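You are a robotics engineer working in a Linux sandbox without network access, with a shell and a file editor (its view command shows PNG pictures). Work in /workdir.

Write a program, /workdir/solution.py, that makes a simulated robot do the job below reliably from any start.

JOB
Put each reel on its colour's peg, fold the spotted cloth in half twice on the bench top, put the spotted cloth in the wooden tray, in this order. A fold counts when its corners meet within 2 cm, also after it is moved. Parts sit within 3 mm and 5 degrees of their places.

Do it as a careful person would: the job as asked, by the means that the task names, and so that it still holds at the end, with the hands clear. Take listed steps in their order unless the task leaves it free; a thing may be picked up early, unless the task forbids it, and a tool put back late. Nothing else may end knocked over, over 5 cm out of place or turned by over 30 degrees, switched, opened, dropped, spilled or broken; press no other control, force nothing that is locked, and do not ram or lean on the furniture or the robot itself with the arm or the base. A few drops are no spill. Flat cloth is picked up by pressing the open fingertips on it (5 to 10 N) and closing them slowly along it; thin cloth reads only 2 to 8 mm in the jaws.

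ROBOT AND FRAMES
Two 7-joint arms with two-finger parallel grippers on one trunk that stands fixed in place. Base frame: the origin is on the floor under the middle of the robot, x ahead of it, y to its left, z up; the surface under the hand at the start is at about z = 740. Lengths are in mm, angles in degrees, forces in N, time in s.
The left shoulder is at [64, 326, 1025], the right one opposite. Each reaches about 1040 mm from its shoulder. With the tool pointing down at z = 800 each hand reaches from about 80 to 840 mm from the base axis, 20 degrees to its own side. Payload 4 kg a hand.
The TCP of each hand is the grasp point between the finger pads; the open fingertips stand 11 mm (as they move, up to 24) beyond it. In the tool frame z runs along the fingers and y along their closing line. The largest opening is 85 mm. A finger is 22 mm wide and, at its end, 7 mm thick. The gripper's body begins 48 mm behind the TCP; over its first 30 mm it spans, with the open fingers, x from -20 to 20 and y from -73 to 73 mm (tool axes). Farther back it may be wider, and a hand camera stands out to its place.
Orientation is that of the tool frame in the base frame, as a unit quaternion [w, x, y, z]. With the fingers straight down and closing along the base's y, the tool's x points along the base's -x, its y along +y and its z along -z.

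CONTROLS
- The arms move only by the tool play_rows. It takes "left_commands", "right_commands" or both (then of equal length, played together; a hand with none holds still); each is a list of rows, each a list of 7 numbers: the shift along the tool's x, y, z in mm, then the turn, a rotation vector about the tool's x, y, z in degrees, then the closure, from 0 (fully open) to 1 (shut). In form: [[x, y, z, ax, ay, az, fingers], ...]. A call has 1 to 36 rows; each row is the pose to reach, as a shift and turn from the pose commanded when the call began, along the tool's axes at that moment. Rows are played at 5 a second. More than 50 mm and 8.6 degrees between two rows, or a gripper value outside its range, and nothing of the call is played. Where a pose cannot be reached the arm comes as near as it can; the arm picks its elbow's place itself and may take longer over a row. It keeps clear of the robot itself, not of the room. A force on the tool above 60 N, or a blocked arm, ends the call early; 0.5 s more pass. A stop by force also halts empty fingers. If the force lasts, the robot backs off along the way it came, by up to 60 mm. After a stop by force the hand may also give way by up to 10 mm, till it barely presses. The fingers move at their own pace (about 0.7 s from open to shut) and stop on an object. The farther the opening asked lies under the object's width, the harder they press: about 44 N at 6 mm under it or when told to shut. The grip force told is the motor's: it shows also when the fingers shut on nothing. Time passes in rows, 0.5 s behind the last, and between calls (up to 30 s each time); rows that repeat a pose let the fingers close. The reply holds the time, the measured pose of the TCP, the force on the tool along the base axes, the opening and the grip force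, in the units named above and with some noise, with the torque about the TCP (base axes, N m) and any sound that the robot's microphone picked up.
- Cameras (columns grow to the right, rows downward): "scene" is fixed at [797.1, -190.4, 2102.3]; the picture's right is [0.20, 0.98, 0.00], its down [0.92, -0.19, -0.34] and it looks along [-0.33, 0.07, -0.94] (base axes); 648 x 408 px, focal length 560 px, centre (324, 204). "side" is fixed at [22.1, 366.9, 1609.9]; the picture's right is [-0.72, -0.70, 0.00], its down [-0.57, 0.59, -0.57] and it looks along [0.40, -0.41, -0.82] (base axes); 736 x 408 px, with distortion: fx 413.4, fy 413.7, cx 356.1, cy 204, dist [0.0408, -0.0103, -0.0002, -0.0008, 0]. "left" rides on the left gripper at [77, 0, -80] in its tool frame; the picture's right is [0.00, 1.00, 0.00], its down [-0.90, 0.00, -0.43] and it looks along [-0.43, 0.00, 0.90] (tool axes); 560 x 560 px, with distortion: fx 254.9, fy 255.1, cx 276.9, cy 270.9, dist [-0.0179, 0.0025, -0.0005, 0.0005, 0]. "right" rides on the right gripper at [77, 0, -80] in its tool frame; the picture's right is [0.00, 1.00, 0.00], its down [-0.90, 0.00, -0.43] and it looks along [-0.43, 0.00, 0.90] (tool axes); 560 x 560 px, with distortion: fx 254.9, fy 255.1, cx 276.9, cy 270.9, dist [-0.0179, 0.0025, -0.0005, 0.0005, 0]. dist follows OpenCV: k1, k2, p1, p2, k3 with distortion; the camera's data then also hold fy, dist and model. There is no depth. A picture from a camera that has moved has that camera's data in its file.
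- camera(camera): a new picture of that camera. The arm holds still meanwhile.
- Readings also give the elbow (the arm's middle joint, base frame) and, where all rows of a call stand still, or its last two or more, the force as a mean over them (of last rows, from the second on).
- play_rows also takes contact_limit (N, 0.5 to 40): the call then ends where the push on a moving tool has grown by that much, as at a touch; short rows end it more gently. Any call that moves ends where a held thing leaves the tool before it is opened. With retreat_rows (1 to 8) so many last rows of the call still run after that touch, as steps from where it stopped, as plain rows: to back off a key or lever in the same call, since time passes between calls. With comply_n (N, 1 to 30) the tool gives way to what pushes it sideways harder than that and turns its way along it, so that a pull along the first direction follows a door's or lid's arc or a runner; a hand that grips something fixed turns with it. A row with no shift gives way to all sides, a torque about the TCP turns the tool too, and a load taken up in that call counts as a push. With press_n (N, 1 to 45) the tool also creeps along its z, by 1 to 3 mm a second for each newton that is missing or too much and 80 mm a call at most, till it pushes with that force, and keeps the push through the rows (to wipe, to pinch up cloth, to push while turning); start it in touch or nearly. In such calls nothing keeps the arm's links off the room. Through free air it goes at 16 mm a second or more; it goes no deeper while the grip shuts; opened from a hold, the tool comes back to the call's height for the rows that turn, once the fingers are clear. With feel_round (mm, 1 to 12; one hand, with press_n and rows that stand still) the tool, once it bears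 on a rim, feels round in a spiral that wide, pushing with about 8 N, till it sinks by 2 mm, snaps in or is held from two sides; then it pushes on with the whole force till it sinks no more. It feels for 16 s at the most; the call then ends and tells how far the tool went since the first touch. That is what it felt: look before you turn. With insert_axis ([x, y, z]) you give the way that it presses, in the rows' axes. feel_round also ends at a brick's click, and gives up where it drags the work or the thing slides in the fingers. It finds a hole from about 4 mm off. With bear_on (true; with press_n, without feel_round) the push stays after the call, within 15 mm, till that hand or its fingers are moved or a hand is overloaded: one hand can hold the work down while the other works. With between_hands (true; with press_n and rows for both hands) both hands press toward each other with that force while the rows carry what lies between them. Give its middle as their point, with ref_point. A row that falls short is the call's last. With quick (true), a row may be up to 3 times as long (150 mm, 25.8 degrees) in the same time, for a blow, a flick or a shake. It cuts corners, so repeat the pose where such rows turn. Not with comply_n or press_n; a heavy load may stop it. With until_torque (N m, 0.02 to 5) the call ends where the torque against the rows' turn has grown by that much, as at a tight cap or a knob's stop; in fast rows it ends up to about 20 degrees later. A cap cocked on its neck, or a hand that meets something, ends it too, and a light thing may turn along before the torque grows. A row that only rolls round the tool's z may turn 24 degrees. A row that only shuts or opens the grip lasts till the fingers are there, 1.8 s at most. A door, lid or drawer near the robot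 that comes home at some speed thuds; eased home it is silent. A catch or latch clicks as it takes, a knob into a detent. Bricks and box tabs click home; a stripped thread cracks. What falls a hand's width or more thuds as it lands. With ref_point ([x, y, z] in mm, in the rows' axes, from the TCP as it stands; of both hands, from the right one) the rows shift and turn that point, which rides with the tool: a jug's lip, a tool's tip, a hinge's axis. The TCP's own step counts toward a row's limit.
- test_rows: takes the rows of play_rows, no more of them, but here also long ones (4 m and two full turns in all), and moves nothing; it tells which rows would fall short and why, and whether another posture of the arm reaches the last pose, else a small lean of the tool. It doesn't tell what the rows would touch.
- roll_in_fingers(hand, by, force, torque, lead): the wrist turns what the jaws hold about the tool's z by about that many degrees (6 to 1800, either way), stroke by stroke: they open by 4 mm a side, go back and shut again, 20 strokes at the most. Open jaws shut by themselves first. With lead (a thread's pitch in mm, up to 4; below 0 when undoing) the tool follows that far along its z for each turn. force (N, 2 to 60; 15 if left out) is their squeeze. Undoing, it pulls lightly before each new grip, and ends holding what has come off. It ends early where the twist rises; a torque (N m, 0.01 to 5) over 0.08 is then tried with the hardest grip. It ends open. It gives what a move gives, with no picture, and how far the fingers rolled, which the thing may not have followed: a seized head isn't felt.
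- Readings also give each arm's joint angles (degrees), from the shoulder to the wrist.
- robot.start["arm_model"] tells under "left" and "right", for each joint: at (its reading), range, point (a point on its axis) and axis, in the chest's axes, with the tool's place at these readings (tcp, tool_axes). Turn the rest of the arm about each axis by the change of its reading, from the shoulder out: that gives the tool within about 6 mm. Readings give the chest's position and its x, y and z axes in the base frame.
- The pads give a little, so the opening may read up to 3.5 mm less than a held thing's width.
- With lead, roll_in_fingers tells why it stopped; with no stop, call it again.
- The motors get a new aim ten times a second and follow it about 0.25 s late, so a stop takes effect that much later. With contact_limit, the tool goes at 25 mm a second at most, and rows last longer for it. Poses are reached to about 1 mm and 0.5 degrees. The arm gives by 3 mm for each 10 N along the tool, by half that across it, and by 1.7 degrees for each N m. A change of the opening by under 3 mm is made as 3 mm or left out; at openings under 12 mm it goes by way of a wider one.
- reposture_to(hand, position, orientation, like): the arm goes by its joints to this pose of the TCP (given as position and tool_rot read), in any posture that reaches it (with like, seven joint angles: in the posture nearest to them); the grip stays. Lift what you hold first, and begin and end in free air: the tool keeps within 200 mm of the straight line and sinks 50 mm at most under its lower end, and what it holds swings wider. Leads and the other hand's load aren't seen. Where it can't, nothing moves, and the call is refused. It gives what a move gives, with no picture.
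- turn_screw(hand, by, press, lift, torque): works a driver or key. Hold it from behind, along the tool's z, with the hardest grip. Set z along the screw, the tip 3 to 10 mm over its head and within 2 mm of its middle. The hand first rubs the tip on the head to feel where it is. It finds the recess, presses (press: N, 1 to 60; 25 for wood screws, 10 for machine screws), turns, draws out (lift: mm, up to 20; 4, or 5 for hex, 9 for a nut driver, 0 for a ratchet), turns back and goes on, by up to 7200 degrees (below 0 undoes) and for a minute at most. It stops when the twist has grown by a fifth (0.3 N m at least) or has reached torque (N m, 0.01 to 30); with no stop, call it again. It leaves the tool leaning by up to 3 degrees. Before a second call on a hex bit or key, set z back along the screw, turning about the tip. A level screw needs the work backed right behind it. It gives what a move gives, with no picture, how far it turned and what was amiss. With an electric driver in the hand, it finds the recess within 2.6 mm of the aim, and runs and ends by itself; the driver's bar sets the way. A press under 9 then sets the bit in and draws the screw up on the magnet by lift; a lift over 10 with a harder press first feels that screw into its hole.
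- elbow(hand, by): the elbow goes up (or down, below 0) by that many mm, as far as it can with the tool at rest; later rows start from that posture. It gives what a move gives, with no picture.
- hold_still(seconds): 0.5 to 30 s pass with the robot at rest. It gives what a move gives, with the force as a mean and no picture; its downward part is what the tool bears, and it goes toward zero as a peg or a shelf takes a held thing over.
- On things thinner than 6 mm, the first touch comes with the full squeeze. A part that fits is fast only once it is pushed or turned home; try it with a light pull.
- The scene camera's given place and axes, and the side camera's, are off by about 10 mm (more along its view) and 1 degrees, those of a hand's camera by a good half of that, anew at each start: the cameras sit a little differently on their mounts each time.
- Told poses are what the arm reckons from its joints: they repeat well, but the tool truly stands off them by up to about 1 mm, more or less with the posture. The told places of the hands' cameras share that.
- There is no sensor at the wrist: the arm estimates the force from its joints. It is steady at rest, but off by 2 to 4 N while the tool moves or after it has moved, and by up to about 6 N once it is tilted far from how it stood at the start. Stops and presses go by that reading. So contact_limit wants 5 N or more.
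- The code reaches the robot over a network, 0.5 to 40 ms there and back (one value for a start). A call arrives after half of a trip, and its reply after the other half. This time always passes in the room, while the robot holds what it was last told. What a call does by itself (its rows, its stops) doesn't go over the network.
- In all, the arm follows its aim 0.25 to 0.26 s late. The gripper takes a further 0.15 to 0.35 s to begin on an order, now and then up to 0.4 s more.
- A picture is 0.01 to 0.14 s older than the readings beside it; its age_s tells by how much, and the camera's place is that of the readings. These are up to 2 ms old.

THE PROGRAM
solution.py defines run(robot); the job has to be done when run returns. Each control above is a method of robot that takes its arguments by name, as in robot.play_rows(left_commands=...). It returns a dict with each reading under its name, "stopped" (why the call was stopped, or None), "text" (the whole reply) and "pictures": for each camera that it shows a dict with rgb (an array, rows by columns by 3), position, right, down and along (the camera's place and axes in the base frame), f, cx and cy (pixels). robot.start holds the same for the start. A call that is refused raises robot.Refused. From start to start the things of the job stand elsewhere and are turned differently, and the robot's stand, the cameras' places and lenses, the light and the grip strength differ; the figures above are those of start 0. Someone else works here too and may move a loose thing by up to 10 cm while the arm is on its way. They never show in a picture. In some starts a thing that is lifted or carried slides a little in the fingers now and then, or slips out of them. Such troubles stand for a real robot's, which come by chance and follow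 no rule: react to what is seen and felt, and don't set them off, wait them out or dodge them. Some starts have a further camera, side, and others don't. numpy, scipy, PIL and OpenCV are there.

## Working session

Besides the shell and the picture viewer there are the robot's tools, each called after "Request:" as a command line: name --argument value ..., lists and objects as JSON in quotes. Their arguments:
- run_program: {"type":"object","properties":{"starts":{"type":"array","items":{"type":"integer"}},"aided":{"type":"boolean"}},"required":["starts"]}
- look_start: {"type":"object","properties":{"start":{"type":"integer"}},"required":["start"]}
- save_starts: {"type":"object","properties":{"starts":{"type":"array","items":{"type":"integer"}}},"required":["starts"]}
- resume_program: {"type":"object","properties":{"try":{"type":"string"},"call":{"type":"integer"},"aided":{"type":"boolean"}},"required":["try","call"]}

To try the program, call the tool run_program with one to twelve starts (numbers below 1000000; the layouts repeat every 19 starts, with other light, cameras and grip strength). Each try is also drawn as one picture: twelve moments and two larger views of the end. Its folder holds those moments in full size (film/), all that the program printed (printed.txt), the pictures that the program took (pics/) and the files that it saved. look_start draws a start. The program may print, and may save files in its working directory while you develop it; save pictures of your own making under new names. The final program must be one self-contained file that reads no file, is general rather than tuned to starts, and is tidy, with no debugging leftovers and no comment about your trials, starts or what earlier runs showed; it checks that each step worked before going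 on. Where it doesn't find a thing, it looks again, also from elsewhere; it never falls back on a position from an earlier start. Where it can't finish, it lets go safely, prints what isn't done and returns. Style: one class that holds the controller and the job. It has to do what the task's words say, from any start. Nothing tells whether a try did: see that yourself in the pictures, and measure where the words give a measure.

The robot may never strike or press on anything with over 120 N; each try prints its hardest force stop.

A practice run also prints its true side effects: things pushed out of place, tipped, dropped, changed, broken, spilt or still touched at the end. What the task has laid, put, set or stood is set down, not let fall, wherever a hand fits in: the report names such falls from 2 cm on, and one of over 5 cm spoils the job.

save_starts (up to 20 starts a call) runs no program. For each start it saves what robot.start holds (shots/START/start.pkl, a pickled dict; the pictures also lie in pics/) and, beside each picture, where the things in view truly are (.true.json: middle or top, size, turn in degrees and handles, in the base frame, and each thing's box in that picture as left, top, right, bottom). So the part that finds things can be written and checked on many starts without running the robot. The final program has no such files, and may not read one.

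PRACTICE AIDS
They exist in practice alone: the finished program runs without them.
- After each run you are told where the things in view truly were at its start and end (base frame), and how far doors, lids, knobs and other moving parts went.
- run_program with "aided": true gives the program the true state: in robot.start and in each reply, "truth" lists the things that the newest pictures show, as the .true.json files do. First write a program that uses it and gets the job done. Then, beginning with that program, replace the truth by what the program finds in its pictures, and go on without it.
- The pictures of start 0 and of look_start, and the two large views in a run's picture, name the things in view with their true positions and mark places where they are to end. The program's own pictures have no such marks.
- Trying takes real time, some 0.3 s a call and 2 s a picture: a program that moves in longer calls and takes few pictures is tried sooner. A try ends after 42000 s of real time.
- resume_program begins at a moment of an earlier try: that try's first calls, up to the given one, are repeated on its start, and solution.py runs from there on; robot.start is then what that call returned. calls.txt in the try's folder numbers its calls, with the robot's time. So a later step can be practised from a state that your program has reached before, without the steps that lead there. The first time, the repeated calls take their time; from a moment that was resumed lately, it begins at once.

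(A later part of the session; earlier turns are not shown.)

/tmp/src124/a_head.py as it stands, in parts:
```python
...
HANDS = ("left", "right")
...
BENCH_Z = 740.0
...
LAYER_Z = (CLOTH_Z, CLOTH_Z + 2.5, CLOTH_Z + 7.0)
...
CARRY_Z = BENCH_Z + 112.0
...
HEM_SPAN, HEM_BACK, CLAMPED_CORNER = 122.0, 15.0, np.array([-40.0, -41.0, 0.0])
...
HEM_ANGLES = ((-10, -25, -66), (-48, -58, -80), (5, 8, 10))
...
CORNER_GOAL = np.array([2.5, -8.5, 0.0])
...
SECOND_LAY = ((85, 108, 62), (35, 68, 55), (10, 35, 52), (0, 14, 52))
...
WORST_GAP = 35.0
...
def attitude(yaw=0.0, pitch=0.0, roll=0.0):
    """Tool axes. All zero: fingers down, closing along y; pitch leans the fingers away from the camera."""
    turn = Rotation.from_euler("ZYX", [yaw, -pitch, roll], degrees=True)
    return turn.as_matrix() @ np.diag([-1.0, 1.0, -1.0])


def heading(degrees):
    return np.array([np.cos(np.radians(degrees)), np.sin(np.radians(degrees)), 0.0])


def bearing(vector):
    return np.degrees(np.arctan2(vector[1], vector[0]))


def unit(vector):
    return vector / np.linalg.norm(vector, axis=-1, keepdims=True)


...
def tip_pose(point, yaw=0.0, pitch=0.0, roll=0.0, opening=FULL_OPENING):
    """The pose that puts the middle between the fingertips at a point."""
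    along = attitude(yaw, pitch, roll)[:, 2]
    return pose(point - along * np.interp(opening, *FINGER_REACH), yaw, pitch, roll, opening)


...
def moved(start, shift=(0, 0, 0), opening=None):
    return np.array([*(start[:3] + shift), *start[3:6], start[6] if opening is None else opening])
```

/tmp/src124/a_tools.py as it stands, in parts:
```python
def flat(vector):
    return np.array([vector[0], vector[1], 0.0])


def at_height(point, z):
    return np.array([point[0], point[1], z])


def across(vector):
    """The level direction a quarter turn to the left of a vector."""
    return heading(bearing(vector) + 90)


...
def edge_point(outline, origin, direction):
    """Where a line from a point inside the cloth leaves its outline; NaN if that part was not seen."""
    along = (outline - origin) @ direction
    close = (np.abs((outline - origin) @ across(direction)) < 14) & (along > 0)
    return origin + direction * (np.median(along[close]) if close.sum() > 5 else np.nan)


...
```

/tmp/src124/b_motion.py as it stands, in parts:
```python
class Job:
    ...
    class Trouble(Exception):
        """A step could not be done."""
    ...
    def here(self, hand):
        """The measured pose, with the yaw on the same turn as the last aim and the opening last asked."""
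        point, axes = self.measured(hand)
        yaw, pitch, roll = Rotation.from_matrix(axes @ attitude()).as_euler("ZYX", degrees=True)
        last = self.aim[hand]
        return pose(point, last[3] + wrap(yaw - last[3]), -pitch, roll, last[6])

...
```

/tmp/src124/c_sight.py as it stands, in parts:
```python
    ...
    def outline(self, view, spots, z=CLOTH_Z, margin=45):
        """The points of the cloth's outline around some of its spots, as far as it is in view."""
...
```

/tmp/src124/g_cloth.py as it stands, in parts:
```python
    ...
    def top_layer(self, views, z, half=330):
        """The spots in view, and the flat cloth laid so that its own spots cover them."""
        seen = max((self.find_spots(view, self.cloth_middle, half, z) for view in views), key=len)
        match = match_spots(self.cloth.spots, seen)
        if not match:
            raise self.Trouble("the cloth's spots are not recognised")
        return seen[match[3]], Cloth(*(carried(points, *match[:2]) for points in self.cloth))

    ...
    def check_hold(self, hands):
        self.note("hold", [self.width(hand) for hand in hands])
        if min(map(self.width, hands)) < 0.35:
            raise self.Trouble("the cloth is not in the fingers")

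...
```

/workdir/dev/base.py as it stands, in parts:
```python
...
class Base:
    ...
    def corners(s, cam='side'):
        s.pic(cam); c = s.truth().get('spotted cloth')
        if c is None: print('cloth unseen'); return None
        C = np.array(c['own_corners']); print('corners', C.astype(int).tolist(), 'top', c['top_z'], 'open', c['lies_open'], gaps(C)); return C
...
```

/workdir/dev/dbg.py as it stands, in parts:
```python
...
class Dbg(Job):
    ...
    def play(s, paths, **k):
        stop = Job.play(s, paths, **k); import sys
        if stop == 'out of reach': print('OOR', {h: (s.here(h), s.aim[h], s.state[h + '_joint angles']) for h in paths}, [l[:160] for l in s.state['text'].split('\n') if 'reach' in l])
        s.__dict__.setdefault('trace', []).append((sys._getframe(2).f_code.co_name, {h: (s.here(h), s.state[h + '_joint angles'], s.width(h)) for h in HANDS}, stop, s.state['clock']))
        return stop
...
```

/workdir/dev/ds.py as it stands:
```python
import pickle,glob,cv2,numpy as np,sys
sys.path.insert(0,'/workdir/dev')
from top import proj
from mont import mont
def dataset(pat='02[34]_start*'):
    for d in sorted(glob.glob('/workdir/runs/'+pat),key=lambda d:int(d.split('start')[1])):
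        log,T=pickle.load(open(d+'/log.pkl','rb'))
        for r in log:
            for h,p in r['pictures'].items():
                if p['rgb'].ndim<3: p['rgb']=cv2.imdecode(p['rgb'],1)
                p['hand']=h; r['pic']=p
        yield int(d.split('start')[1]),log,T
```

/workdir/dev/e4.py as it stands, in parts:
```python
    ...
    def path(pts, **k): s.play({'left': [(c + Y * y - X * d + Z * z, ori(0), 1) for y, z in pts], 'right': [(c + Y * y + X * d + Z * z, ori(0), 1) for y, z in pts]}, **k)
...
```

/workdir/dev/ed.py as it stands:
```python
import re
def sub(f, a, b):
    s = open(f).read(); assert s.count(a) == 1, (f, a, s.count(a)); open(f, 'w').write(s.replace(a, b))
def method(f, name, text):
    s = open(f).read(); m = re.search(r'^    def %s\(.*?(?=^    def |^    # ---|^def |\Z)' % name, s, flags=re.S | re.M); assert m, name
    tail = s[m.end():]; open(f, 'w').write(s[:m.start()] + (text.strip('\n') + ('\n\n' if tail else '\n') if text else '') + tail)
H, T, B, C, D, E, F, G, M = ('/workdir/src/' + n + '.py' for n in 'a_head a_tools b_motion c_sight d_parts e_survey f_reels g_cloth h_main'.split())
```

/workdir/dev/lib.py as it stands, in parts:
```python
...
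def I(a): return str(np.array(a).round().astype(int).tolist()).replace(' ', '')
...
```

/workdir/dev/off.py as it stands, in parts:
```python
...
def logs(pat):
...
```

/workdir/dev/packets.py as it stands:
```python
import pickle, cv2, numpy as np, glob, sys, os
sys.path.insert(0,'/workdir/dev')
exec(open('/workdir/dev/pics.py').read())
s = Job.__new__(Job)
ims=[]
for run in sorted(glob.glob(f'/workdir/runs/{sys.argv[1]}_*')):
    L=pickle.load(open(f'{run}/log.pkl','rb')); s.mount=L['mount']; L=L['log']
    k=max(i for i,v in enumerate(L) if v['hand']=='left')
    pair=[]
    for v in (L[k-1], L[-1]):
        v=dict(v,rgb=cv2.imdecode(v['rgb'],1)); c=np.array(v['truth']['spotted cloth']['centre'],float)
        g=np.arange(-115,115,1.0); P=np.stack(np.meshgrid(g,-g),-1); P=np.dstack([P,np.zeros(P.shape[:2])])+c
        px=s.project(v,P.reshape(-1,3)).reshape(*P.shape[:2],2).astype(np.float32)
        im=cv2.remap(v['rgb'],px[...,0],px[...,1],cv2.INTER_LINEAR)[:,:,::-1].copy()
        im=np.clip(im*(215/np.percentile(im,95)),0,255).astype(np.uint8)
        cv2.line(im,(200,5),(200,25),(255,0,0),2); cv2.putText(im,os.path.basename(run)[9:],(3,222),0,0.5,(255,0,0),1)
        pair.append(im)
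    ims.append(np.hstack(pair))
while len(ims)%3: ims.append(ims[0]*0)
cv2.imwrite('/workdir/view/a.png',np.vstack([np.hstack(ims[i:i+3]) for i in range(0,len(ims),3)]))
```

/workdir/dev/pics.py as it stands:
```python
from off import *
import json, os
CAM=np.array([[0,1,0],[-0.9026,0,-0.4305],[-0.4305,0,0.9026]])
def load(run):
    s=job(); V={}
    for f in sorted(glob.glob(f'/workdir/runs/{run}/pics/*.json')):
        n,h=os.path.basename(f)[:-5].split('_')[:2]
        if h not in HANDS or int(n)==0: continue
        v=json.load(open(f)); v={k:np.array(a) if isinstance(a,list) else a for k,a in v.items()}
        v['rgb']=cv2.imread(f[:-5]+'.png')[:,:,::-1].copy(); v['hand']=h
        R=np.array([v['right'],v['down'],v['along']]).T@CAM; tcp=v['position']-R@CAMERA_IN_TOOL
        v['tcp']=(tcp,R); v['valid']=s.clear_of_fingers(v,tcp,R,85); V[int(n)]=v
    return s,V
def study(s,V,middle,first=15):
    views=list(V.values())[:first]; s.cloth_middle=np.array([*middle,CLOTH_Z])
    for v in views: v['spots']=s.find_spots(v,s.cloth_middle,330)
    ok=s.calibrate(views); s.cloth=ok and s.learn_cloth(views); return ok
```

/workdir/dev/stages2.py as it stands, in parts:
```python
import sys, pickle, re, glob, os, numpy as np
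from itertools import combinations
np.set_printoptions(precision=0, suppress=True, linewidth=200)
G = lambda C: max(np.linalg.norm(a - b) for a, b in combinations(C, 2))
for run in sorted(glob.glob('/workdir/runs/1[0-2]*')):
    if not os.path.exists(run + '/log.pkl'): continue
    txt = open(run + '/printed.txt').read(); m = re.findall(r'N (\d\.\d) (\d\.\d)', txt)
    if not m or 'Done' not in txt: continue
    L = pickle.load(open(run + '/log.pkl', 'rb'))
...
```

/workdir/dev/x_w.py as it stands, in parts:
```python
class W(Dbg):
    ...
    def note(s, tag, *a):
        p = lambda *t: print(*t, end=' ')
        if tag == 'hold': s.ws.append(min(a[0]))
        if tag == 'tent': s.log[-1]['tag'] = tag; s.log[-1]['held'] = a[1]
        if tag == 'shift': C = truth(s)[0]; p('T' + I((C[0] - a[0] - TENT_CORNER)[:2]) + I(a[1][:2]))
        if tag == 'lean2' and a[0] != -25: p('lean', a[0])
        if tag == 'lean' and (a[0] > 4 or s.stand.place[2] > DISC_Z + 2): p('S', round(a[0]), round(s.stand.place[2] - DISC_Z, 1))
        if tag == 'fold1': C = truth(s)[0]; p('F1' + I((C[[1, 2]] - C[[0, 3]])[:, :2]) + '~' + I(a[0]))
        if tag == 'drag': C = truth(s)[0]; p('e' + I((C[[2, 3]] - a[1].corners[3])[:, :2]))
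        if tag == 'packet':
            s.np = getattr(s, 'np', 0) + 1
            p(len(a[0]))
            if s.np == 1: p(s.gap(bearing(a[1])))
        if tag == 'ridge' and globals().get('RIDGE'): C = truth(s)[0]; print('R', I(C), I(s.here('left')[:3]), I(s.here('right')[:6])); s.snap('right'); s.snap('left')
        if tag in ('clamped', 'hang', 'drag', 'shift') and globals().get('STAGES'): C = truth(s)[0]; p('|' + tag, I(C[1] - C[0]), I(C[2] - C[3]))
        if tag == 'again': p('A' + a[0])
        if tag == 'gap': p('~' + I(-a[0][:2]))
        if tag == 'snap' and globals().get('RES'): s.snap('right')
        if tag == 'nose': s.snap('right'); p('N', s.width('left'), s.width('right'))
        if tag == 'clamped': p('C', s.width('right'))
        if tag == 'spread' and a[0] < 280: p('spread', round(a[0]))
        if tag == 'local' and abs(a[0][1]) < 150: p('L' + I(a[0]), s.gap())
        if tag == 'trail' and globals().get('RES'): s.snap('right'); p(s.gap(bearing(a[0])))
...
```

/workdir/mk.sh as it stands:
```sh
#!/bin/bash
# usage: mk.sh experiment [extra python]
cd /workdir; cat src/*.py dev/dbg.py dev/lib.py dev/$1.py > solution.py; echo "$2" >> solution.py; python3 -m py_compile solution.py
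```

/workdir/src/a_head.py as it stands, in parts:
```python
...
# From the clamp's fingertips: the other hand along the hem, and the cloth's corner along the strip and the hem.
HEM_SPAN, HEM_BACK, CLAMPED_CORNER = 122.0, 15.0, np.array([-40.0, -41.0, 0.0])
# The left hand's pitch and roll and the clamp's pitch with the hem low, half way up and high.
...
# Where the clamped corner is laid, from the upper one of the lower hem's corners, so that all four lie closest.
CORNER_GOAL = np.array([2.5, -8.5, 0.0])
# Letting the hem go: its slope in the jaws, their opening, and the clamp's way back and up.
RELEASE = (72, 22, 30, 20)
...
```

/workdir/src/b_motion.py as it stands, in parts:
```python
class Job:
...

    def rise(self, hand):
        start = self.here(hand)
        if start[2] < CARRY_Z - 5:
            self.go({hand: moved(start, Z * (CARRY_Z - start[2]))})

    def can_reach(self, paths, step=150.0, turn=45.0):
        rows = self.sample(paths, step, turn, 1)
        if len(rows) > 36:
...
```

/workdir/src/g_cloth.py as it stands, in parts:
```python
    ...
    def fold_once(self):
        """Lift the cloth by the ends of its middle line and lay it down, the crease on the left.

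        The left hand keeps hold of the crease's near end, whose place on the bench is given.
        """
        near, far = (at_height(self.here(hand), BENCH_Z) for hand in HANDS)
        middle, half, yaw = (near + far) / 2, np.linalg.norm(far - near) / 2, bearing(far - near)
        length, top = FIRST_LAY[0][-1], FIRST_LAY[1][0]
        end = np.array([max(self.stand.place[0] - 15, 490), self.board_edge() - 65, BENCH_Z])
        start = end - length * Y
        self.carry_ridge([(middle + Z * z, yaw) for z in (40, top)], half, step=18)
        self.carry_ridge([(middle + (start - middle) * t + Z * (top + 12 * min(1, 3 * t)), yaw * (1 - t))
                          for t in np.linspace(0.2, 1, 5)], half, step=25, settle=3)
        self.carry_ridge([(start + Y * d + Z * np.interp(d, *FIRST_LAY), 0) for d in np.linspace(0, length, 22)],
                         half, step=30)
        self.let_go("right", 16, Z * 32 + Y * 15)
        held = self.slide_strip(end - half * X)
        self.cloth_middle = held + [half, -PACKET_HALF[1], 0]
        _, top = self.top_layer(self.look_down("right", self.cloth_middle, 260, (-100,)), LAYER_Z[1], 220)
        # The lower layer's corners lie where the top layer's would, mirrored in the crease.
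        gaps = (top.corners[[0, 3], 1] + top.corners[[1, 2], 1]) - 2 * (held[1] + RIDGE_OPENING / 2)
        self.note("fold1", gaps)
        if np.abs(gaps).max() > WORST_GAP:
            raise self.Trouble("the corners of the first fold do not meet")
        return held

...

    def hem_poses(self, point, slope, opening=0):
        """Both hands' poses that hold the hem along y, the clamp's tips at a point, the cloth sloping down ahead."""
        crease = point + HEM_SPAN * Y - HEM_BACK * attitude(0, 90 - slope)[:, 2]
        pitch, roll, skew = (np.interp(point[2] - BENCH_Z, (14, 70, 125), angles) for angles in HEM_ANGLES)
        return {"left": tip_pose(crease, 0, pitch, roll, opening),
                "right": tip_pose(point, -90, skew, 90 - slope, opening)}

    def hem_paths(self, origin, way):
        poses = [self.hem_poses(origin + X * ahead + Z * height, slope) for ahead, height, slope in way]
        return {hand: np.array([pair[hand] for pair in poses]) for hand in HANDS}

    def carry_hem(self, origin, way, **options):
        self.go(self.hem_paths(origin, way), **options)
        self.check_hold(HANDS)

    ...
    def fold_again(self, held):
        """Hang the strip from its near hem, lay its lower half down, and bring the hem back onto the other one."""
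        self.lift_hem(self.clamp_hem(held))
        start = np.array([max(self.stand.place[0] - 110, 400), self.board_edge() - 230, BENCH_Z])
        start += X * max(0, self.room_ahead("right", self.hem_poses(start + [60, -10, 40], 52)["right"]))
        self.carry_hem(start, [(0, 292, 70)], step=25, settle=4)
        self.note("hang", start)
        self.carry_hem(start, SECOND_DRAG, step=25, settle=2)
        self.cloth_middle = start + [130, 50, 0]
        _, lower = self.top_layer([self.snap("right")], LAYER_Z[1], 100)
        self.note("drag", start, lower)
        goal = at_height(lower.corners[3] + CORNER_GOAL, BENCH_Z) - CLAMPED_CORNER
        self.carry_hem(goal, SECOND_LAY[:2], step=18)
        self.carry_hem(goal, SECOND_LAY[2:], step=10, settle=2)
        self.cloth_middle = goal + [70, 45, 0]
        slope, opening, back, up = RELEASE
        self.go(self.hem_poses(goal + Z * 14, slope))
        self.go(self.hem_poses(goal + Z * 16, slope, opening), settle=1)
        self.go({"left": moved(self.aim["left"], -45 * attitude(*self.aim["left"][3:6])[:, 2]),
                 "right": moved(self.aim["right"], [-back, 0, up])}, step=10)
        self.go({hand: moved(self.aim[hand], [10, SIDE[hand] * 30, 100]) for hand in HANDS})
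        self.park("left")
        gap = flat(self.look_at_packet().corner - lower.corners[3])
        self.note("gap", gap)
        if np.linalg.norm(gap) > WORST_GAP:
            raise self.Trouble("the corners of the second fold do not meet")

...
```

```bash
cd /workdir; cat >> dev/lib.py <<'EOF'
def crease_gap(s, view, z=None):
    "silhouette's crease-end corner minus the top half's crease end, in the packet's axes (outward along the strip, toward crease one)"
    z = z or LAYER_Z[2]
    spots, top = s.top_layer([view], z, 240)
    ahead = unit(flat(top.corners[2] - top.corners[1])); side = unit(flat(top.corners[0] - top.corners[1]))
    m = (top.corners[0] + top.corners[1]) / 2
    O = s.outline(view, spots, z - 2, 70)
    e = edge_point(O, at_height(m + 30 * ahead - 20 * side, z - 2), -ahead)
    return float((e - m) @ -ahead)
EOF
cat > dev/t_cg.py <<'EOF'
import sys; sys.path.insert(0,'/workdir/dev')
from off import *
exec(open('/workdir/dev/lib.py').read())
for n,s,L in logs(sys.argv[1]+'_*'):
    k=next(i for i,v in enumerate(L) if v.get('tag')=='tent')
    while L[k].get('tag')=='tent': k+=1
    v=L[k]; s.cloth_middle=np.array([*v['tcp'][0][:2],BENCH_Z])+[-110,50,0]
    _,lower=s.top_layer([v],LAYER_Z[1],100); C=np.array(v['truth']['spotted cloth']['own_corners'])
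    out=[]
    j=max(i for i,v in enumerate(L) if v['hand']=='left')
    for w in (L[k+1],L[k+2],L[j-2],L[j-1]):
        s.cloth_middle=np.array(w['truth']['spotted cloth']['centre'],float)
        try: out.append(round(crease_gap(s,w)))
        except Exception as e: out.append(None)
    s.cloth_middle=np.array(L[k+1]['truth']['spotted cloth']['centre'],float); _,top=s.top_layer(L[k+1:k+3],LAYER_Z[2],240)
    print(n,'lower',round(bearing(lower.corners[2]-lower.corners[3]),1),round(bearing(lower.corners[0]-lower.corners[3]),1),'top',round(bearing(top.corners[0]-top.corners[1]),1),out,
      'mid',((top.corners[0]+top.corners[1])/2-(lower.corners[2]+lower.corners[3])/2)[:2], 'corner',(top.corners[1]-lower.corners[3])[:2])
EOF
python3 dev/t_cg.py 127
```

```text
156 lower 93.6 1.4 top 92.8 [14, -26, 15, 16] mid [10.  -2.3] corner [ 7.3 -2.5]
168 lower 92.5 -0.1 top 92.0 [-25, -26, 15, -26] mid [8.7 1.4] corner [7.  1.4]
178 lower 92.8 0.5 top 91.3 [-11, -18, 8, -12] mid [12.   3.8] corner [7.  3.6]
185 lower 91.3 0.3 top 91.6 [8, 7, 10, 10] mid [ 3.7 -2.1] corner [ 4.6 -2.1]
188 lower 92.2 0.6 top 90.7 [13, -23, 15, 16] mid [ 9.3 -0.2] corner [ 4.5 -0.4]
190 lower 90.8 -1.0 top 91.5 [7, -26, 9, 9] mid [ 1.6 -2. ] corner [ 4.  -1.9]
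191 lower 91.5 0.1 top 90.5 [12, 11, 14, -23] mid [ 9.5 -0.7] corner [ 6.2 -0.8]
193 lower 91.0 -0.5 top 91.6 [11, -21, 12, -21] mid [ 5.8 -1.6] corner [ 7.6 -1.6]
195 lower 88.5 -3.3 top 91.1 [0, 1, 2, 2] mid [-5.  -2.6] corner [ 3.1 -2.7]
199 lower 90.8 -1.1 top 91.0 [8, 8, 9, 9] mid [ 4.1 -2.9] corner [ 4.8 -2.9]
200 lower 91.4 -1.0 top 92.3 [11, -25, 12, -26] mid [ 5.1 -0.9] corner [ 7.9 -0.8]
204 lower 91.3 -0.2 top 91.8 [10, 10, 12, 13] mid [ 5.8 -2.8] corner [ 7.5 -2.7]
```

```bash
cd /workdir; python3 - <<'EOF'
import sys; sys.path.insert(0,'dev')
from ed import *
method(G,'hem_poses','''
    def hem_poses(self, point, slope, yaw=0.0, opening=0):
        """Both hands' poses that hold the hem, the clamp's tips at a point, the cloth sloping down toward a yaw."""
        crease = point + HEM_SPAN * across(heading(yaw)) - HEM_BACK * attitude(yaw, 90 - slope)[:, 2]
        pitch, roll, skew = (np.interp(point[2] - BENCH_Z, (14, 70, 125), angles) for angles in HEM_ANGLES)
        return {"left": tip_pose(crease, yaw, pitch, roll, opening),
                "right": tip_pose(point, yaw - 90, skew, 90 - slope, opening)}
''')
method(G,'hem_paths','''
    def hem_paths(self, origin, way, yaw=0.0):
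        poses = [self.hem_poses(origin + heading(yaw) * ahead + Z * height, slope, yaw) for ahead, height, slope in way]
        return {hand: np.array([pair[hand] for pair in poses]) for hand in HANDS}
''')
method(G,'carry_hem','''
    def carry_hem(self, origin, way, yaw=0.0, **options):
        self.go(self.hem_paths(origin, way, yaw), **options)
        self.check_hold(HANDS)
''')
sub(G,'''self.hem_poses(start + [60, -10, 40], 52)["right"]''','''self.hem_poses(start + [60, -10, 40], 52, HEM_LEAD)["right"]''')
sub(G,'''        goal = at_height(lower.corners[3] + CORNER_GOAL, BENCH_Z) - CLAMPED_CORNER
        self.carry_hem(goal, SECOND_LAY[:2], step=18)
        self.carry_hem(goal, SECOND_LAY[2:], step=10, settle=2)
''','''        yaw = bearing(lower.corners[2] - lower.corners[3]) - 90 + HEM_LEAD
        axes = np.array([heading(yaw), across(heading(yaw))])
        goal = at_height(lower.corners[3], BENCH_Z) + (CORNER_GOAL - CLAMPED_CORNER) @ axes
        self.carry_hem(goal, SECOND_LAY[:2], yaw, step=18)
        self.carry_hem(goal, SECOND_LAY[2:], yaw, step=10, settle=2)
''')
sub(G,'''self.go(self.hem_poses(goal + Z * 14, slope))''','''self.go(self.hem_poses(goal + Z * 14, slope, yaw))''')
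sub(G,'''self.go(self.hem_poses(goal + Z * 16, slope, opening), settle=1)''','''self.go(self.hem_poses(goal + Z * 16, slope, yaw, opening), settle=1)''')
sub(H,'np.array([-40.0, -41.0, 0.0])','np.array([-40.0, -41.0])')
sub(H,'''CORNER_GOAL = np.array([2.5, -8.5, 0.0])
''','''CORNER_GOAL = np.array([2.5, -8.5])
# The hem is laid turned by this angle, since its end at the crease falls back when it is let go.
HEM_LEAD = 3.5
''')
sub(G,'''        if np.abs(gaps).max() > WORST_GAP:
            raise self.Trouble("the corners of the first fold''','''        if np.abs(gaps / [1, 2]).max() > WORST_GAP:
            raise self.Trouble("the corners of the first fold''')
sub(G,'''        # The lower layer's corners lie where the top layer's would, mirrored in the crease.
''','''        # The lower corners lie where the top ones would, mirrored in the crease, whose far end is less well known.
''')
method(B,'go','''
    def go(self, paths, tolerated=None, **options):
        """Follow waypoints through free space; raise if the hands don't get there."""
        stop = self.play(paths, **options)
        for _ in range(2):
            if stop and "left the tool" in stop:
                stop = self.play({h: np.atleast_2d(p)[-1] for h, p in paths.items()}, **options)
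        if stop and stop != tolerated:
            raise self.Trouble(f"a move ended early ({stop})")
''')
method(B,'rise','''
    def rise(self, hand):
        """Take a low hand straight up, as far as its wrist allows."""
        start = self.here(hand)
        if start[2] < CARRY_Z - 5:
            self.go({hand: moved(start, Z * (CARRY_Z - start[2]))}, tolerated="out of reach")
''')
sub('/workdir/dev/x_w.py',"p('e' + I((C[[2, 3]] - a[1].corners[3])[:, :2]))","p('e' + I((C[[2, 3]] - a[1].corners[3])[:, :2]), 'b%.1f' % (bearing(a[1].corners[2] - a[1].corners[3]) - 90))")
EOF
grep -n "def across" -A3 src/*.py; grep -n "CLAMPED_CORNER\|CORNER_GOAL" src/*.py; ./mk.sh x_w "REELS=0; HALT=0"
```

```text
src/a_tools.py:11:def across(vector):
src/a_tools.py-12-    """The level direction a quarter turn to the left of a vector."""
src/a_tools.py-13-    return heading(bearing(vector) + 90)
src/a_tools.py-14-
src/a_head.py:54:HEM_SPAN, HEM_BACK, CLAMPED_CORNER = 122.0, 15.0, np.array([-40.0, -41.0])
src/a_head.py:58:CORNER_GOAL = np.array([2.5, -8.5])
src/g_cloth.py:225:        goal = at_height(lower.corners[3], BENCH_Z) + (CORNER_GOAL - CLAMPED_CORNER) @ axes
```

Request:
run_program --starts '[168,178,156,195,190,199,200,188]' --aided true

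```text
start 168: the program ran to its end; ended at 381 s after 272 calls; force stops 0; side effects: none; picture: runs/128_start168/film.png
truly, at the start (base frame, mm): red waxed thread reel middle [348.0, 177.0, 769.0], turned -172.0 degrees; yellow waxed thread reel middle [552.0, 195.0, 769.0], turned -90.0 degrees; blue waxed thread reel middle [261.0, 112.0, 754.0], turned -81.0 degrees; green waxed thread reel middle [359.0, 271.0, 754.0], turned -21.0 degrees; black waxed thread reel middle [427.0, 198.0, 769.0], turned 152.0 degrees; spotted cloth middle [478.0, -113.0, 741.0], its own corners [[398.0, 112.0, 750.0], [274.0, -221.0, 741.0], [552.0, -334.0, 741.0], [675.0, 7.0, 742.0]], 100% lying open; bench top top [635.0, -205.0, 740.0], turned -90.0 degrees; sewing tray top [408.0, -497.0, 745.0], turned -89.0 degrees; reel stand middle [435.0, 105.0, 775.0], turned -90.0 degrees; reel board middle [435.0, 150.0, 747.0], turned -90.0 degrees; wooden tray middle [408.0, -497.0, 752.0], turned -89.0 degrees
truly, at the end (base frame, mm): red waxed thread reel middle [348.0, 178.0, 769.0], turned -172.0 degrees; yellow waxed thread reel middle [552.0, 196.0, 769.0], turned -90.0 degrees; blue waxed thread reel middle [261.0, 112.0, 754.0], turned -81.0 degrees; green waxed thread reel middle [359.0, 271.0, 754.0], turned -21.0 degrees; black waxed thread reel middle [427.0, 200.0, 769.0], turned 153.0 degrees; spotted cloth middle [408.0, -505.0, 750.0], its own corners [[328.0, -418.0, 748.0], [330.0, -433.0, 752.0], [325.0, -427.0, 746.0], [332.0, -429.0, 748.0]], 27% lying open; bench top top [635.0, -205.0, 740.0], turned -90.0 degrees; sewing tray top [408.0, -497.0, 745.0], turned -89.0 degrees; wooden tray middle [408.0, -497.0, 752.0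], turned -89.0 degrees; reel stand middle [435.0, 112.0, 771.0], turned -90.0 degrees; reel board middle [435.0, 151.0, 747.0], turned -90.0 degrees; teal t-shirt middle [629.0, -696.0, 772.0], its own corners (two of the hem, then the upper outer ends) [[542.0, -703.0, 742.0], [614.0, -691.0, 741.0], [674.0, -794.0, 741.0], [570.0, -620.0, 741.0]], the middle of its top edge [716.0, -719.0, 742.0], 21% lying open
S 11 2.8 Ul S 9 2.3 Ul F1[[8,3],[8,-9]]~[-3,-8] T[-1,3][0,2] C 2.4 e[[-3,-6],[-2,2]] b1.4 24 G14[[-13,-4],[-6,-7],[-5,0]] ~[-4,-1] 25 Ur 24 N 3.2 3.6 23 L[4,-8] G16[[-2,15],[-5,6],[2,4]] Done.
wmin 2.4

start 178: the program ran to its end; ended at 315 s after 229 calls; force stops 0; side effects: none; picture: runs/128_start178/film.png
truly, at the start (base frame, mm): red waxed thread reel middle [440.0, 265.0, 754.0], turned -6.0 degrees; yellow waxed thread reel middle [528.0, 189.0, 769.0], turned -165.0 degrees; blue waxed thread reel middle [279.0, 239.0, 760.0], turned 156.0 degrees; green waxed thread reel middle [381.0, 263.0, 754.0], turned 176.0 degrees; black waxed thread reel middle [426.0, 162.0, 769.0], turned 82.0 degrees; spotted cloth middle [489.0, -204.0, 744.0], its own corners [[398.0, 21.0, 741.0], [292.0, -326.0, 742.0], [571.0, -411.0, 746.0], [681.0, -77.0, 742.0]], 100% lying open; bench top top [635.0, -205.0, 740.0], turned -90.0 degrees; sewing tray top [470.0, -455.0, 745.0], turned -87.0 degrees; reel board middle [435.0, 150.0, 747.0], turned -90.0 degrees; reel stand middle [435.0, 110.0, 771.0], turned -90.0 degrees; wooden tray middle [470.0, -455.0, 752.0], turned -87.0 degrees
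truly, at the end (base frame, mm): red waxed thread reel middle [440.0, 265.0, 754.0], turned -6.0 degrees; yellow waxed thread reel middle [528.0, 189.0, 769.0], turned -165.0 degrees; blue waxed thread reel middle [279.0, 239.0, 760.0], turned 156.0 degrees; green waxed thread reel middle [381.0, 263.0, 754.0], turned 176.0 degrees; black waxed thread reel middle [426.0, 162.0, 769.0], turned 82.0 degrees; spotted cloth middle [463.0, -459.0, 749.0], its own corners [[377.0, -375.0, 749.0], [381.0, -389.0, 753.0], [376.0, -389.0, 746.0], [379.0, -389.0, 748.0]], 27% lying open; bench top top [635.0, -205.0, 740.0], turned -90.0 degrees; sewing tray top [470.0, -455.0, 745.0], turned -87.0 degrees; wooden tray middle [470.0, -455.0, 752.0], turned -87.0 degrees; reel stand middle [435.0, 110.0, 771.0], turned -90.0 degrees; reel board middle [435.0, 150.0, 747.0], turned -90.0 degrees; teal t-shirt middle [629.0, -696.0, 772.0], its own corners (two of the hem, then the upper outer ends) [[541.0, -704.0, 742.0], [614.0, -691.0, 741.0], [674.0, -794.0, 741.0], [570.0, -620.0, 741.0]], the middle of its top edge [716.0, -719.0, 742.0], 21% lying open
Ul F1[[7,3],[7,-5]]~[2,-2] T[1,0][0,1] C 2.2 e[[-2,-6],[0,-2]] b1.4 24 G14[[-11,-6],[-4,-8],[-1,-4]] ~[-4,-2] Ur 24 24 N 2.2 4.1 23 L[1,1] G15[[-4,14],[-5,0],[-2,0]] Done.
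wmin 2.2

start 156: the program ran to its end; ended at 400 s after 271 calls; force stops 0; side effects: none; picture: runs/128_start156/film.png
truly, at the start (base frame, mm): red waxed thread reel middle [382.0, 173.0, 769.0], turned 170.0 degrees; yellow waxed thread reel middle [562.0, 138.0, 754.0], turned 92.0 degrees; blue waxed thread reel middle [313.0, 222.0, 754.0], turned 1.0 degrees; green waxed thread reel middle [332.0, 139.0, 769.0], turned 77.0 degrees; black waxed thread reel middle [225.0, 161.0, 760.0], turned 166.0 degrees; spotted cloth middle [420.0, -163.0, 741.0], its own corners [[348.0, 64.0, 750.0], [211.0, -265.0, 741.0], [486.0, -387.0, 741.0], [620.0, -51.0, 742.0]], 100% lying open; bench top top [585.0, -255.0, 740.0], turned -90.0 degrees; sewing tray top [352.0, -515.0, 745.0], turned -89.0 degrees; reel board middle [385.0, 100.0, 747.0], turned -90.0 degrees; reel stand middle [385.0, 57.0, 775.0], turned -89.0 degrees; wooden tray middle [352.0, -515.0, 752.0], turned -89.0 degrees
truly, at the end (base frame, mm): red waxed thread reel middle [381.0, 176.0, 769.0], turned 171.0 degrees; yellow waxed thread reel middle [562.0, 138.0, 754.0], turned 92.0 degrees; blue waxed thread reel middle [313.0, 222.0, 754.0], turned 1.0 degrees; green waxed thread reel middle [331.0, 141.0, 769.0], turned 78.0 degrees; black waxed thread reel middle [225.0, 161.0, 760.0], turned 166.0 degrees; spotted cloth middle [345.0, -521.0, 750.0], its own corners [[264.0, -436.0, 747.0], [266.0, -451.0, 752.0], [260.0, -450.0, 746.0], [264.0, -448.0, 748.0]], 27% lying open; bench top top [585.0, -255.0, 740.0], turned -90.0 degrees; sewing tray top [352.0, -515.0, 745.0], turned -89.0 degrees; wooden tray middle [352.0, -515.0, 752.0], turned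 -89.0 degrees; reel stand middle [385.0, 64.0, 771.0], turned -89.0 degrees; reel board middle [385.0, 103.0, 747.0], turned -89.0 degrees; teal t-shirt middle [579.0, -746.0, 772.0], its own corners (two of the hem, then the upper outer ends) [[492.0, -753.0, 742.0], [564.0, -741.0, 741.0], [624.0, -844.0, 741.0], [520.0, -670.0, 741.0]], the middle of its top edge [666.0, -769.0, 742.0], 21% lying open
S 11 3.3 S 9 2.3 Ul F1[[10,2],[5,-4]]~[0,-6] T[-2,3][-2,2] C 2.5 e[[5,-3],[1,1]] b0.9 25 G15[[-14,-3],[-2,-5],[-5,-2]] ~[-3,-2] 24 Ur 24 N 2.5 3.2 24 L[-2,-5] G16[[-2,15],[-6,1],[-2,3]] Done.
wmin 2.5

start 195: the program ran to its end; ended at 339 s after 233 calls; force stops 0; side effects: none; picture: runs/128_start195/film.png
truly, at the start (base frame, mm): red waxed thread reel middle [266.0, 134.0, 769.0], turned -95.0 degrees; yellow waxed thread reel middle [543.0, 94.0, 760.0], turned 155.0 degrees; blue waxed thread reel middle [252.0, 218.0, 755.0], turned -180.0 degrees; green waxed thread reel middle [361.0, 220.0, 754.0], turned -11.0 degrees; black waxed thread reel middle [444.0, 145.0, 769.0], turned -90.0 degrees; spotted cloth middle [450.0, -199.0, 741.0], its own corners [[318.0, 7.0, 741.0], [276.0, -354.0, 741.0], [573.0, -397.0, 741.0], [615.0, -37.0, 742.0]], 100% lying open; bench top top [585.0, -255.0, 740.0], turned -90.0 degrees; sewing tray top [329.0, -539.0, 745.0], turned -91.0 degrees; reel board middle [385.0, 100.0, 747.0], turned -90.0 degrees; reel stand middle [385.0, 60.0, 771.0], turned -90.0 degrees; wooden tray middle [329.0, -539.0, 752.0], turned -91.0 degrees
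truly, at the end (base frame, mm): red waxed thread reel middle [266.0, 134.0, 769.0], turned -95.0 degrees; yellow waxed thread reel middle [543.0, 94.0, 760.0], turned 155.0 degrees; blue waxed thread reel middle [252.0, 218.0, 755.0], turned -180.0 degrees; green waxed thread reel middle [361.0, 220.0, 754.0], turned -11.0 degrees; black waxed thread reel middle [444.0, 145.0, 769.0], turned -90.0 degrees; spotted cloth middle [335.0, -545.0, 749.0], its own corners [[251.0, -459.0, 749.0], [255.0, -471.0, 752.0], [251.0, -473.0, 746.0], [256.0, -472.0, 748.0]], 27% lying open; bench top top [585.0, -255.0, 740.0], turned -90.0 degrees; sewing tray top [329.0, -539.0, 745.0], turned -91.0 degrees; wooden tray middle [329.0, -539.0, 752.0], turned -91.0 degrees; reel stand middle [385.0, 60.0, 771.0], turned -90.0 degrees; reel board middle [385.0, 100.0, 747.0], turned -90.0 degrees; teal t-shirt middle [579.0, -746.0, 772.0], its own corners (two of the hem, then the upper outer ends) [[492.0, -753.0, 742.0], [564.0, -741.0, 741.0], [624.0, -844.0, 741.0], [520.0, -670.0, 741.0]], the middle of its top edge [666.0, -769.0, 742.0], 21% lying open
Ul F1[[5,3],[5,-9]]~[4,-2] T[2,0][1,-1] C 2.3 e[[0,-3],[0,3]] b1.7 25 G12[[-9,-6],[-1,-5],[-1,0]] ~[-2,-1] 26 Ur 25 N 2.9 3.5 24 L[6,-3] G14[[-4,12],[-4,-2],[1,-1]] Done.
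wmin 2.0

start 190: the program ran to its end; ended at 326 s after 228 calls; force stops 0; side effects: none; picture: runs/128_start190/film.png
truly, at the start (base frame, mm): red waxed thread reel middle [431.0, 271.0, 769.0], turned -25.0 degrees; yellow waxed thread reel middle [553.0, 245.0, 769.0], turned -90.0 degrees; blue waxed thread reel middle [354.0, 322.0, 754.0], turned 174.0 degrees; green waxed thread reel middle [299.0, 238.0, 769.0], turned -101.0 degrees; black waxed thread reel middle [426.0, 216.0, 769.0], turned -104.0 degrees; spotted cloth middle [501.0, -94.0, 741.0], its own corners [[370.0, 112.0, 741.0], [327.0, -248.0, 741.0], [624.0, -292.0, 741.0], [667.0, 68.0, 742.0]], 100% lying open; bench top top [635.0, -155.0, 740.0], turned -90.0 degrees; sewing tray top [391.0, -423.0, 745.0], turned -95.0 degrees; reel board middle [435.0, 200.0, 747.0], turned -90.0 degrees; reel stand middle [435.0, 160.0, 771.0], turned -90.0 degrees
truly, at the end (base frame, mm): red waxed thread reel middle [431.0, 271.0, 769.0], turned -25.0 degrees; yellow waxed thread reel middle [553.0, 245.0, 769.0], turned -90.0 degrees; blue waxed thread reel middle [354.0, 322.0, 754.0], turned 174.0 degrees; green waxed thread reel middle [299.0, 238.0, 769.0], turned -101.0 degrees; black waxed thread reel middle [426.0, 216.0, 769.0], turned -104.0 degrees; spotted cloth middle [387.0, -425.0, 750.0], its own corners [[311.0, -334.0, 749.0], [314.0, -347.0, 752.0], [309.0, -344.0, 746.0], [314.0, -345.0, 748.0]], 27% lying open; bench top top [635.0, -155.0, 740.0], turned -90.0 degrees; sewing tray top [391.0, -423.0, 745.0], turned -95.0 degrees; wooden tray middle [391.0, -423.0, 752.0], turned -95.0 degrees; reel stand middle [435.0, 160.0, 771.0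], turned -90.0 degrees; reel board middle [435.0, 200.0, 747.0], turned -90.0 degrees; teal t-shirt middle [629.0, -646.0, 772.0], its own corners (two of the hem, then the upper outer ends) [[541.0, -654.0, 742.0], [614.0, -641.0, 741.0], [674.0, -744.0, 741.0], [570.0, -570.0, 741.0]], the middle of its top edge [716.0, -669.0, 742.0], 21% lying open
OOR {'left': (array([ 436.3,  349.5, 1000.8,   71. ,    0.1,    0.1,   85. ]), array([412.5, 334.6, 999.7,  90. ,   0. ,   0. ,  85. ]), [42.0, 69.2, 126.5, 102.8, -57.9, 117.5, -175.2])} ['left hand out of reach, approached as far as the arm can: row 11 (row 11: joint 6, 7 at its end (1 is at the shoulder); short by 7.0 mm and 5.0 degrees)']
Ul F1[[5,3],[6,-6]]~[9,-4] T[0,1][1,1] C 2.3 e[[1,-5],[0,0]] b1.5 25 G12[[-10,-4],[-2,-6],[-3,-1]] ~[0,0] Ur 26 24 N 2.3 3.6 22 L[-2,-3] G14[[-3,13],[-5,3],[0,2]] Done.
wmin 2.0

start 199: the program ran to its end; ended at 317 s after 225 calls; force stops 0; side effects: none; picture: runs/128_start199/film.png
truly, at the start (base frame, mm): red waxed thread reel middle [490.0, 263.0, 769.0], turned 51.0 degrees; yellow waxed thread reel middle [606.0, 226.0, 769.0], turned -14.0 degrees; blue waxed thread reel middle [352.0, 268.0, 769.0], turned 127.0 degrees; green waxed thread reel middle [426.0, 245.0, 769.0], turned -90.0 degrees; black waxed thread reel middle [544.0, 245.0, 769.0], turned -90.0 degrees; spotted cloth middle [543.0, -102.0, 742.0], its own corners [[418.0, 106.0, 741.0], [366.0, -253.0, 741.0], [648.0, -301.0, 753.0], [713.0, 54.0, 742.0]], 100% lying open; bench top top [685.0, -155.0, 740.0], turned -90.0 degrees; sewing tray top [520.0, -401.0, 745.0], turned -80.0 degrees; reel board middle [485.0, 200.0, 747.0], turned -90.0 degrees; reel stand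 middle [485.0, 160.0, 771.0], turned -90.0 degrees; wooden tray middle [520.0, -401.0, 752.0], turned -80.0 degrees
truly, at the end (base frame, mm): red waxed thread reel middle [490.0, 263.0, 769.0], turned 51.0 degrees; yellow waxed thread reel middle [606.0, 226.0, 769.0], turned -14.0 degrees; blue waxed thread reel middle [352.0, 268.0, 769.0], turned 127.0 degrees; green waxed thread reel middle [426.0, 245.0, 769.0], turned -90.0 degrees; black waxed thread reel middle [544.0, 245.0, 769.0], turned -90.0 degrees; spotted cloth middle [519.0, -407.0, 749.0], its own corners [[419.0, -342.0, 750.0], [426.0, -354.0, 752.0], [422.0, -353.0, 746.0], [426.0, -353.0, 748.0]], 27% lying open; bench top top [685.0, -155.0, 740.0], turned -90.0 degrees; sewing tray top [520.0, -401.0, 745.0], turned -80.0 degrees; wooden tray middle [520.0, -401.0, 752.0], turned -80.0 degrees; reel stand middle [485.0, 160.0, 771.0], turned -90.0 degrees; reel board middle [485.0, 200.0, 747.0], turned -90.0 degrees; teal t-shirt middle [679.0, -646.0, 772.0], its own corners (two of the hem, then the upper outer ends) [[592.0, -653.0, 742.0], [664.0, -641.0, 741.0], [724.0, -744.0, 741.0], [620.0, -570.0, 741.0]], the middle of its top edge [766.0, -669.0, 742.0], 21% lying open
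Ul F1[[6,3],[6,-5]]~[2,-12] T[0,1][-1,0] C 2.3 e[[-1,-3],[0,1]] b1.7 25 G12[[-10,-5],[-3,-4],[-2,-1]] ~[-1,0] 26 26 N 2.9 3.2 24 L[3,-3] G14[[-7,12],[-4,1],[0,1]] Done.
wmin 2.3

start 200: the program ran to its end; ended at 443 s after 291 calls; force stops 0; side effects: none; picture: runs/128_start200/film.png
truly, at the start (base frame, mm): red waxed thread reel middle [391.0, 276.0, 754.0], turned -5.0 degrees; yellow waxed thread reel middle [325.0, 230.0, 769.0], turned -177.0 degrees; blue waxed thread reel middle [235.0, 246.0, 760.0], turned 47.0 degrees; green waxed thread reel middle [544.0, 140.0, 760.0], turned -27.0 degrees; black waxed thread reel middle [471.0, 189.0, 769.0], turned -109.0 degrees; spotted cloth middle [441.0, -107.0, 741.0], its own corners [[332.0, 105.0, 754.0], [253.0, -240.0, 741.0], [543.0, -316.0, 741.0], [621.0, 38.0, 742.0]], 100% lying open; bench top top [585.0, -205.0, 740.0], turned -90.0 degrees; sewing tray top [332.0, -463.0, 745.0], turned -89.0 degrees; reel stand middle [384.0, 134.0, 769.0], turned 91.0 degrees; reel board middle [385.0, 150.0, 747.0], turned -90.0 degrees
truly, at the end (base frame, mm): red waxed thread reel middle [391.0, 276.0, 754.0], turned -5.0 degrees; yellow waxed thread reel middle [324.0, 226.0, 769.0], turned -178.0 degrees; blue waxed thread reel middle [231.0, 252.0, 760.0], turned 54.0 degrees; green waxed thread reel middle [544.0, 140.0, 760.0], turned -26.0 degrees; black waxed thread reel middle [470.0, 185.0, 769.0], turned -110.0 degrees; spotted cloth middle [334.0, -471.0, 749.0], its own corners [[253.0, -386.0, 749.0], [254.0, -399.0, 753.0], [254.0, -395.0, 746.0], [258.0, -396.0, 748.0]], 28% lying open; bench top top [585.0, -205.0, 740.0], turned -90.0 degrees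; sewing tray top [332.0, -463.0, 745.0], turned -89.0 degrees; wooden tray middle [332.0, -463.0, 752.0], turned -89.0 degrees; reel stand middle [383.0, 106.0, 771.0], turned -90.0 degrees; reel board middle [384.0, 146.0, 747.0], turned -90.0 degrees; teal t-shirt middle [579.0, -696.0, 772.0], its own corners (two of the hem, then the upper outer ends) [[491.0, -704.0, 742.0], [564.0, -691.0, 741.0], [624.0, -794.0, 741.0], [520.0, -620.0, 741.0]], the middle of its top edge [666.0, -719.0, 742.0], 21% lying open
S 90 4.7 S 90 4.6 S 0 4.4 Ul F1[[5,1],[8,-6]]~[3,-2] T[3,2][2,1] C 2.3 e[[-2,-3],[0,1]] b2.4 24 G13[[-11,-3],[-6,-1],[-4,2]] ~[-1,0] Ur 25 Ur 25 N 2.9 3.1 24 L[0,-4] G14[[-1,13],[0,4],[4,3]] Done.
wmin 2.3

start 188: the program ran to its end; ended at 299 s after 224 calls; force stops 0; side effects: none; picture: runs/128_start188/film.png
truly, at the start (base frame, mm): red waxed thread reel middle [691.0, 1.0, 760.0], turned 29.0 degrees; yellow waxed thread reel middle [698.0, 137.0, 754.0], turned 93.0 degrees; blue waxed thread reel middle [401.0, 176.0, 769.0], turned -104.0 degrees; green waxed thread reel middle [451.0, 117.0, 769.0], turned 136.0 degrees; black waxed thread reel middle [468.0, 211.0, 754.0], turned 176.0 degrees; spotted cloth middle [559.0, -215.0, 741.0], its own corners [[484.0, 15.0, 750.0], [351.0, -320.0, 741.0], [628.0, -437.0, 741.0], [759.0, -101.0, 742.0]], 100% lying open; bench top top [735.0, -255.0, 740.0], turned -90.0 degrees; sewing tray top [507.0, -560.0, 745.0], turned -88.0 degrees; reel stand middle [535.0, 60.0, 771.0], turned -90.0 degrees; reel board middle [535.0, 100.0, 747.0], turned -90.0 degrees; wooden tray middle [507.0, -560.0, 752.0], turned -88.0 degrees
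truly, at the end (base frame, mm): red waxed thread reel middle [691.0, 1.0, 760.0], turned 29.0 degrees; yellow waxed thread reel middle [698.0, 137.0, 754.0], turned 93.0 degrees; blue waxed thread reel middle [401.0, 176.0, 769.0], turned -104.0 degrees; green waxed thread reel middle [451.0, 117.0, 769.0], turned 136.0 degrees; black waxed thread reel middle [468.0, 211.0, 754.0], turned 176.0 degrees; spotted cloth middle [507.0, -566.0, 749.0], its own corners [[417.0, -487.0, 748.0], [422.0, -499.0, 752.0], [416.0, -502.0, 746.0], [423.0, -501.0, 748.0]], 28% lying open; bench top top [735.0, -255.0, 740.0], turned -90.0 degrees; sewing tray top [507.0, -560.0, 745.0], turned -88.0 degrees; wooden tray middle [507.0, -560.0, 752.0], turned -88.0 degrees; reel stand middle [535.0, 60.0, 771.0], turned -90.0 degrees; reel board middle [535.0, 100.0, 747.0], turned -90.0 degrees; teal t-shirt middle [729.0, -746.0, 772.0], its own corners (two of the hem, then the upper outer ends) [[641.0, -754.0, 742.0], [714.0, -741.0, 741.0], [774.0, -844.0, 741.0], [670.0, -670.0, 741.0]], the middle of its top edge [816.0, -769.0, 742.0], 21% lying open
Ul F1[[5,2],[5,-9]]~[3,-4] T[3,-1][2,-1] C 2.3 e[[3,-6],[2,2]] b2.3 26 G12[[-8,-5],[2,-8],[1,0]] ~[-1,0] 26 25 N 2.9 3.6 24 L[4,-3] G15[[-5,12],[-6,-3],[1,-2]] Done.
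wmin 2.3
```

```bash
cd /workdir; python3 dev/packets.py 128; python3 dev/stages2.py | grep ^128
```

```text
128_start156 ('2.5', '3.2') G 16 15 16 y0 [14.  1.  4.] dy1 [0. 0. 0.] dy [ 1.  0. -1.] dx [3. 0. 1.]
128_start168 ('3.2', '3.6') G 13 13 16 y0 [12.  5.  4.] dy1 [ 0. -1. -1.] dy [3. 1. 0.] dx [2. 2. 2.]
128_start178 ('2.2', '4.1') G 14 14 15 y0 [12.  3.  1.] dy1 [ 0. -2. -1.] dy [ 2. -3. -1.] dx [2. 2. 1.]
128_start188 ('2.9', '3.6') G 13 15 15 y0 [ 9. -3. -1.] dy1 [ 1. -2. -1.] dy [ 3.  0. -1.] dx [0. 1. 0.]
128_start190 ('2.3', '3.6') G 12 12 14 y0 [11.  1.  1.] dy1 [0. 0. 0.] dy [2. 2. 1.] dx [1. 0. 0.]
128_start195 ('2.9', '3.5') G 12 13 14 y0 [10.  0.  0.] dy1 [ 0. -2. -1.] dy [ 2. -2. -1.] dx [2. 0. 0.]
128_start199 ('2.9', '3.2') G 12 12 14 y0 [10.  2.  2.] dy1 [-1. -2. -2.] dy [ 2. -1. -1.] dx [0. 0. 1.]
128_start200 ('2.9', '3.1') G 13 14 14 y0 [11.  5.  3.] dy1 [ 1. -1. -1.] dy [ 2. -1.  0.] dx [3. 2. 2.]
```

View /workdir/view/a.png

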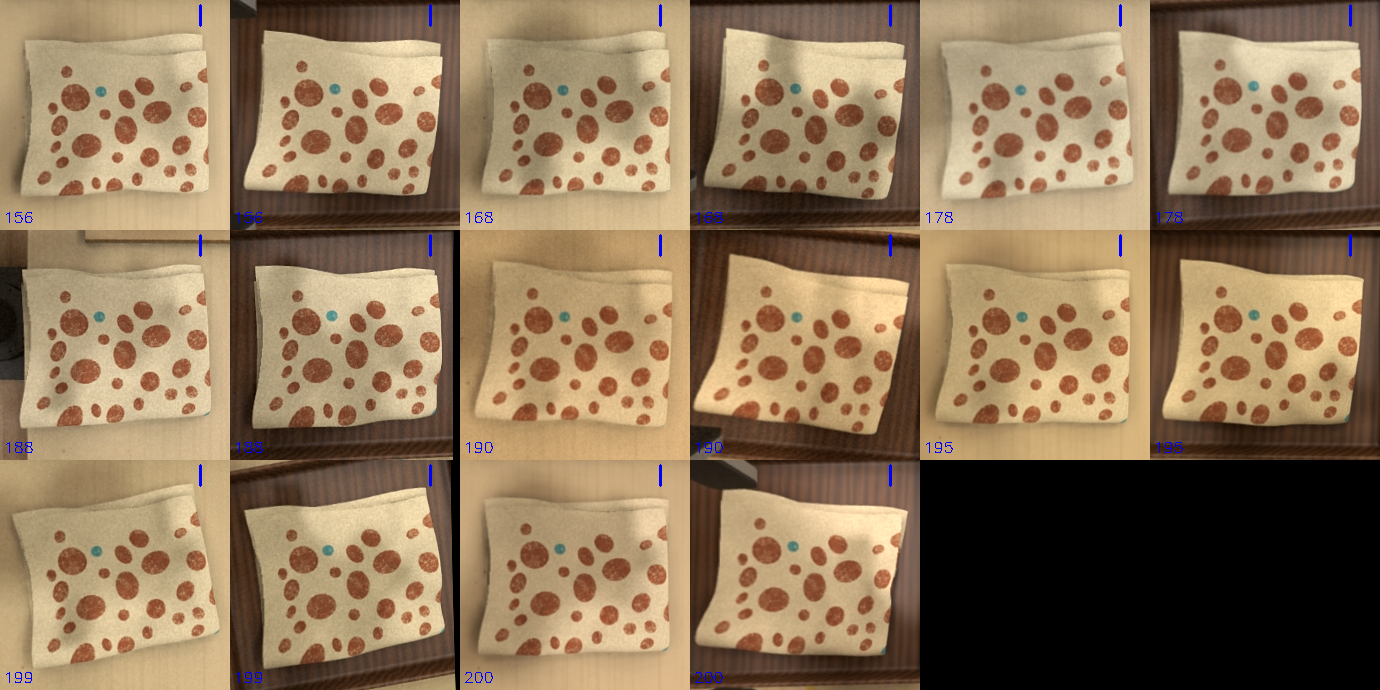

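```bash
cd /workdir; ./mk.sh x_w "REELS=0; HALT=0; HEM_LEAD=8.5; CORNER_GOAL=np.array([9.0,-8.5])"
```

```text
(no output)
```

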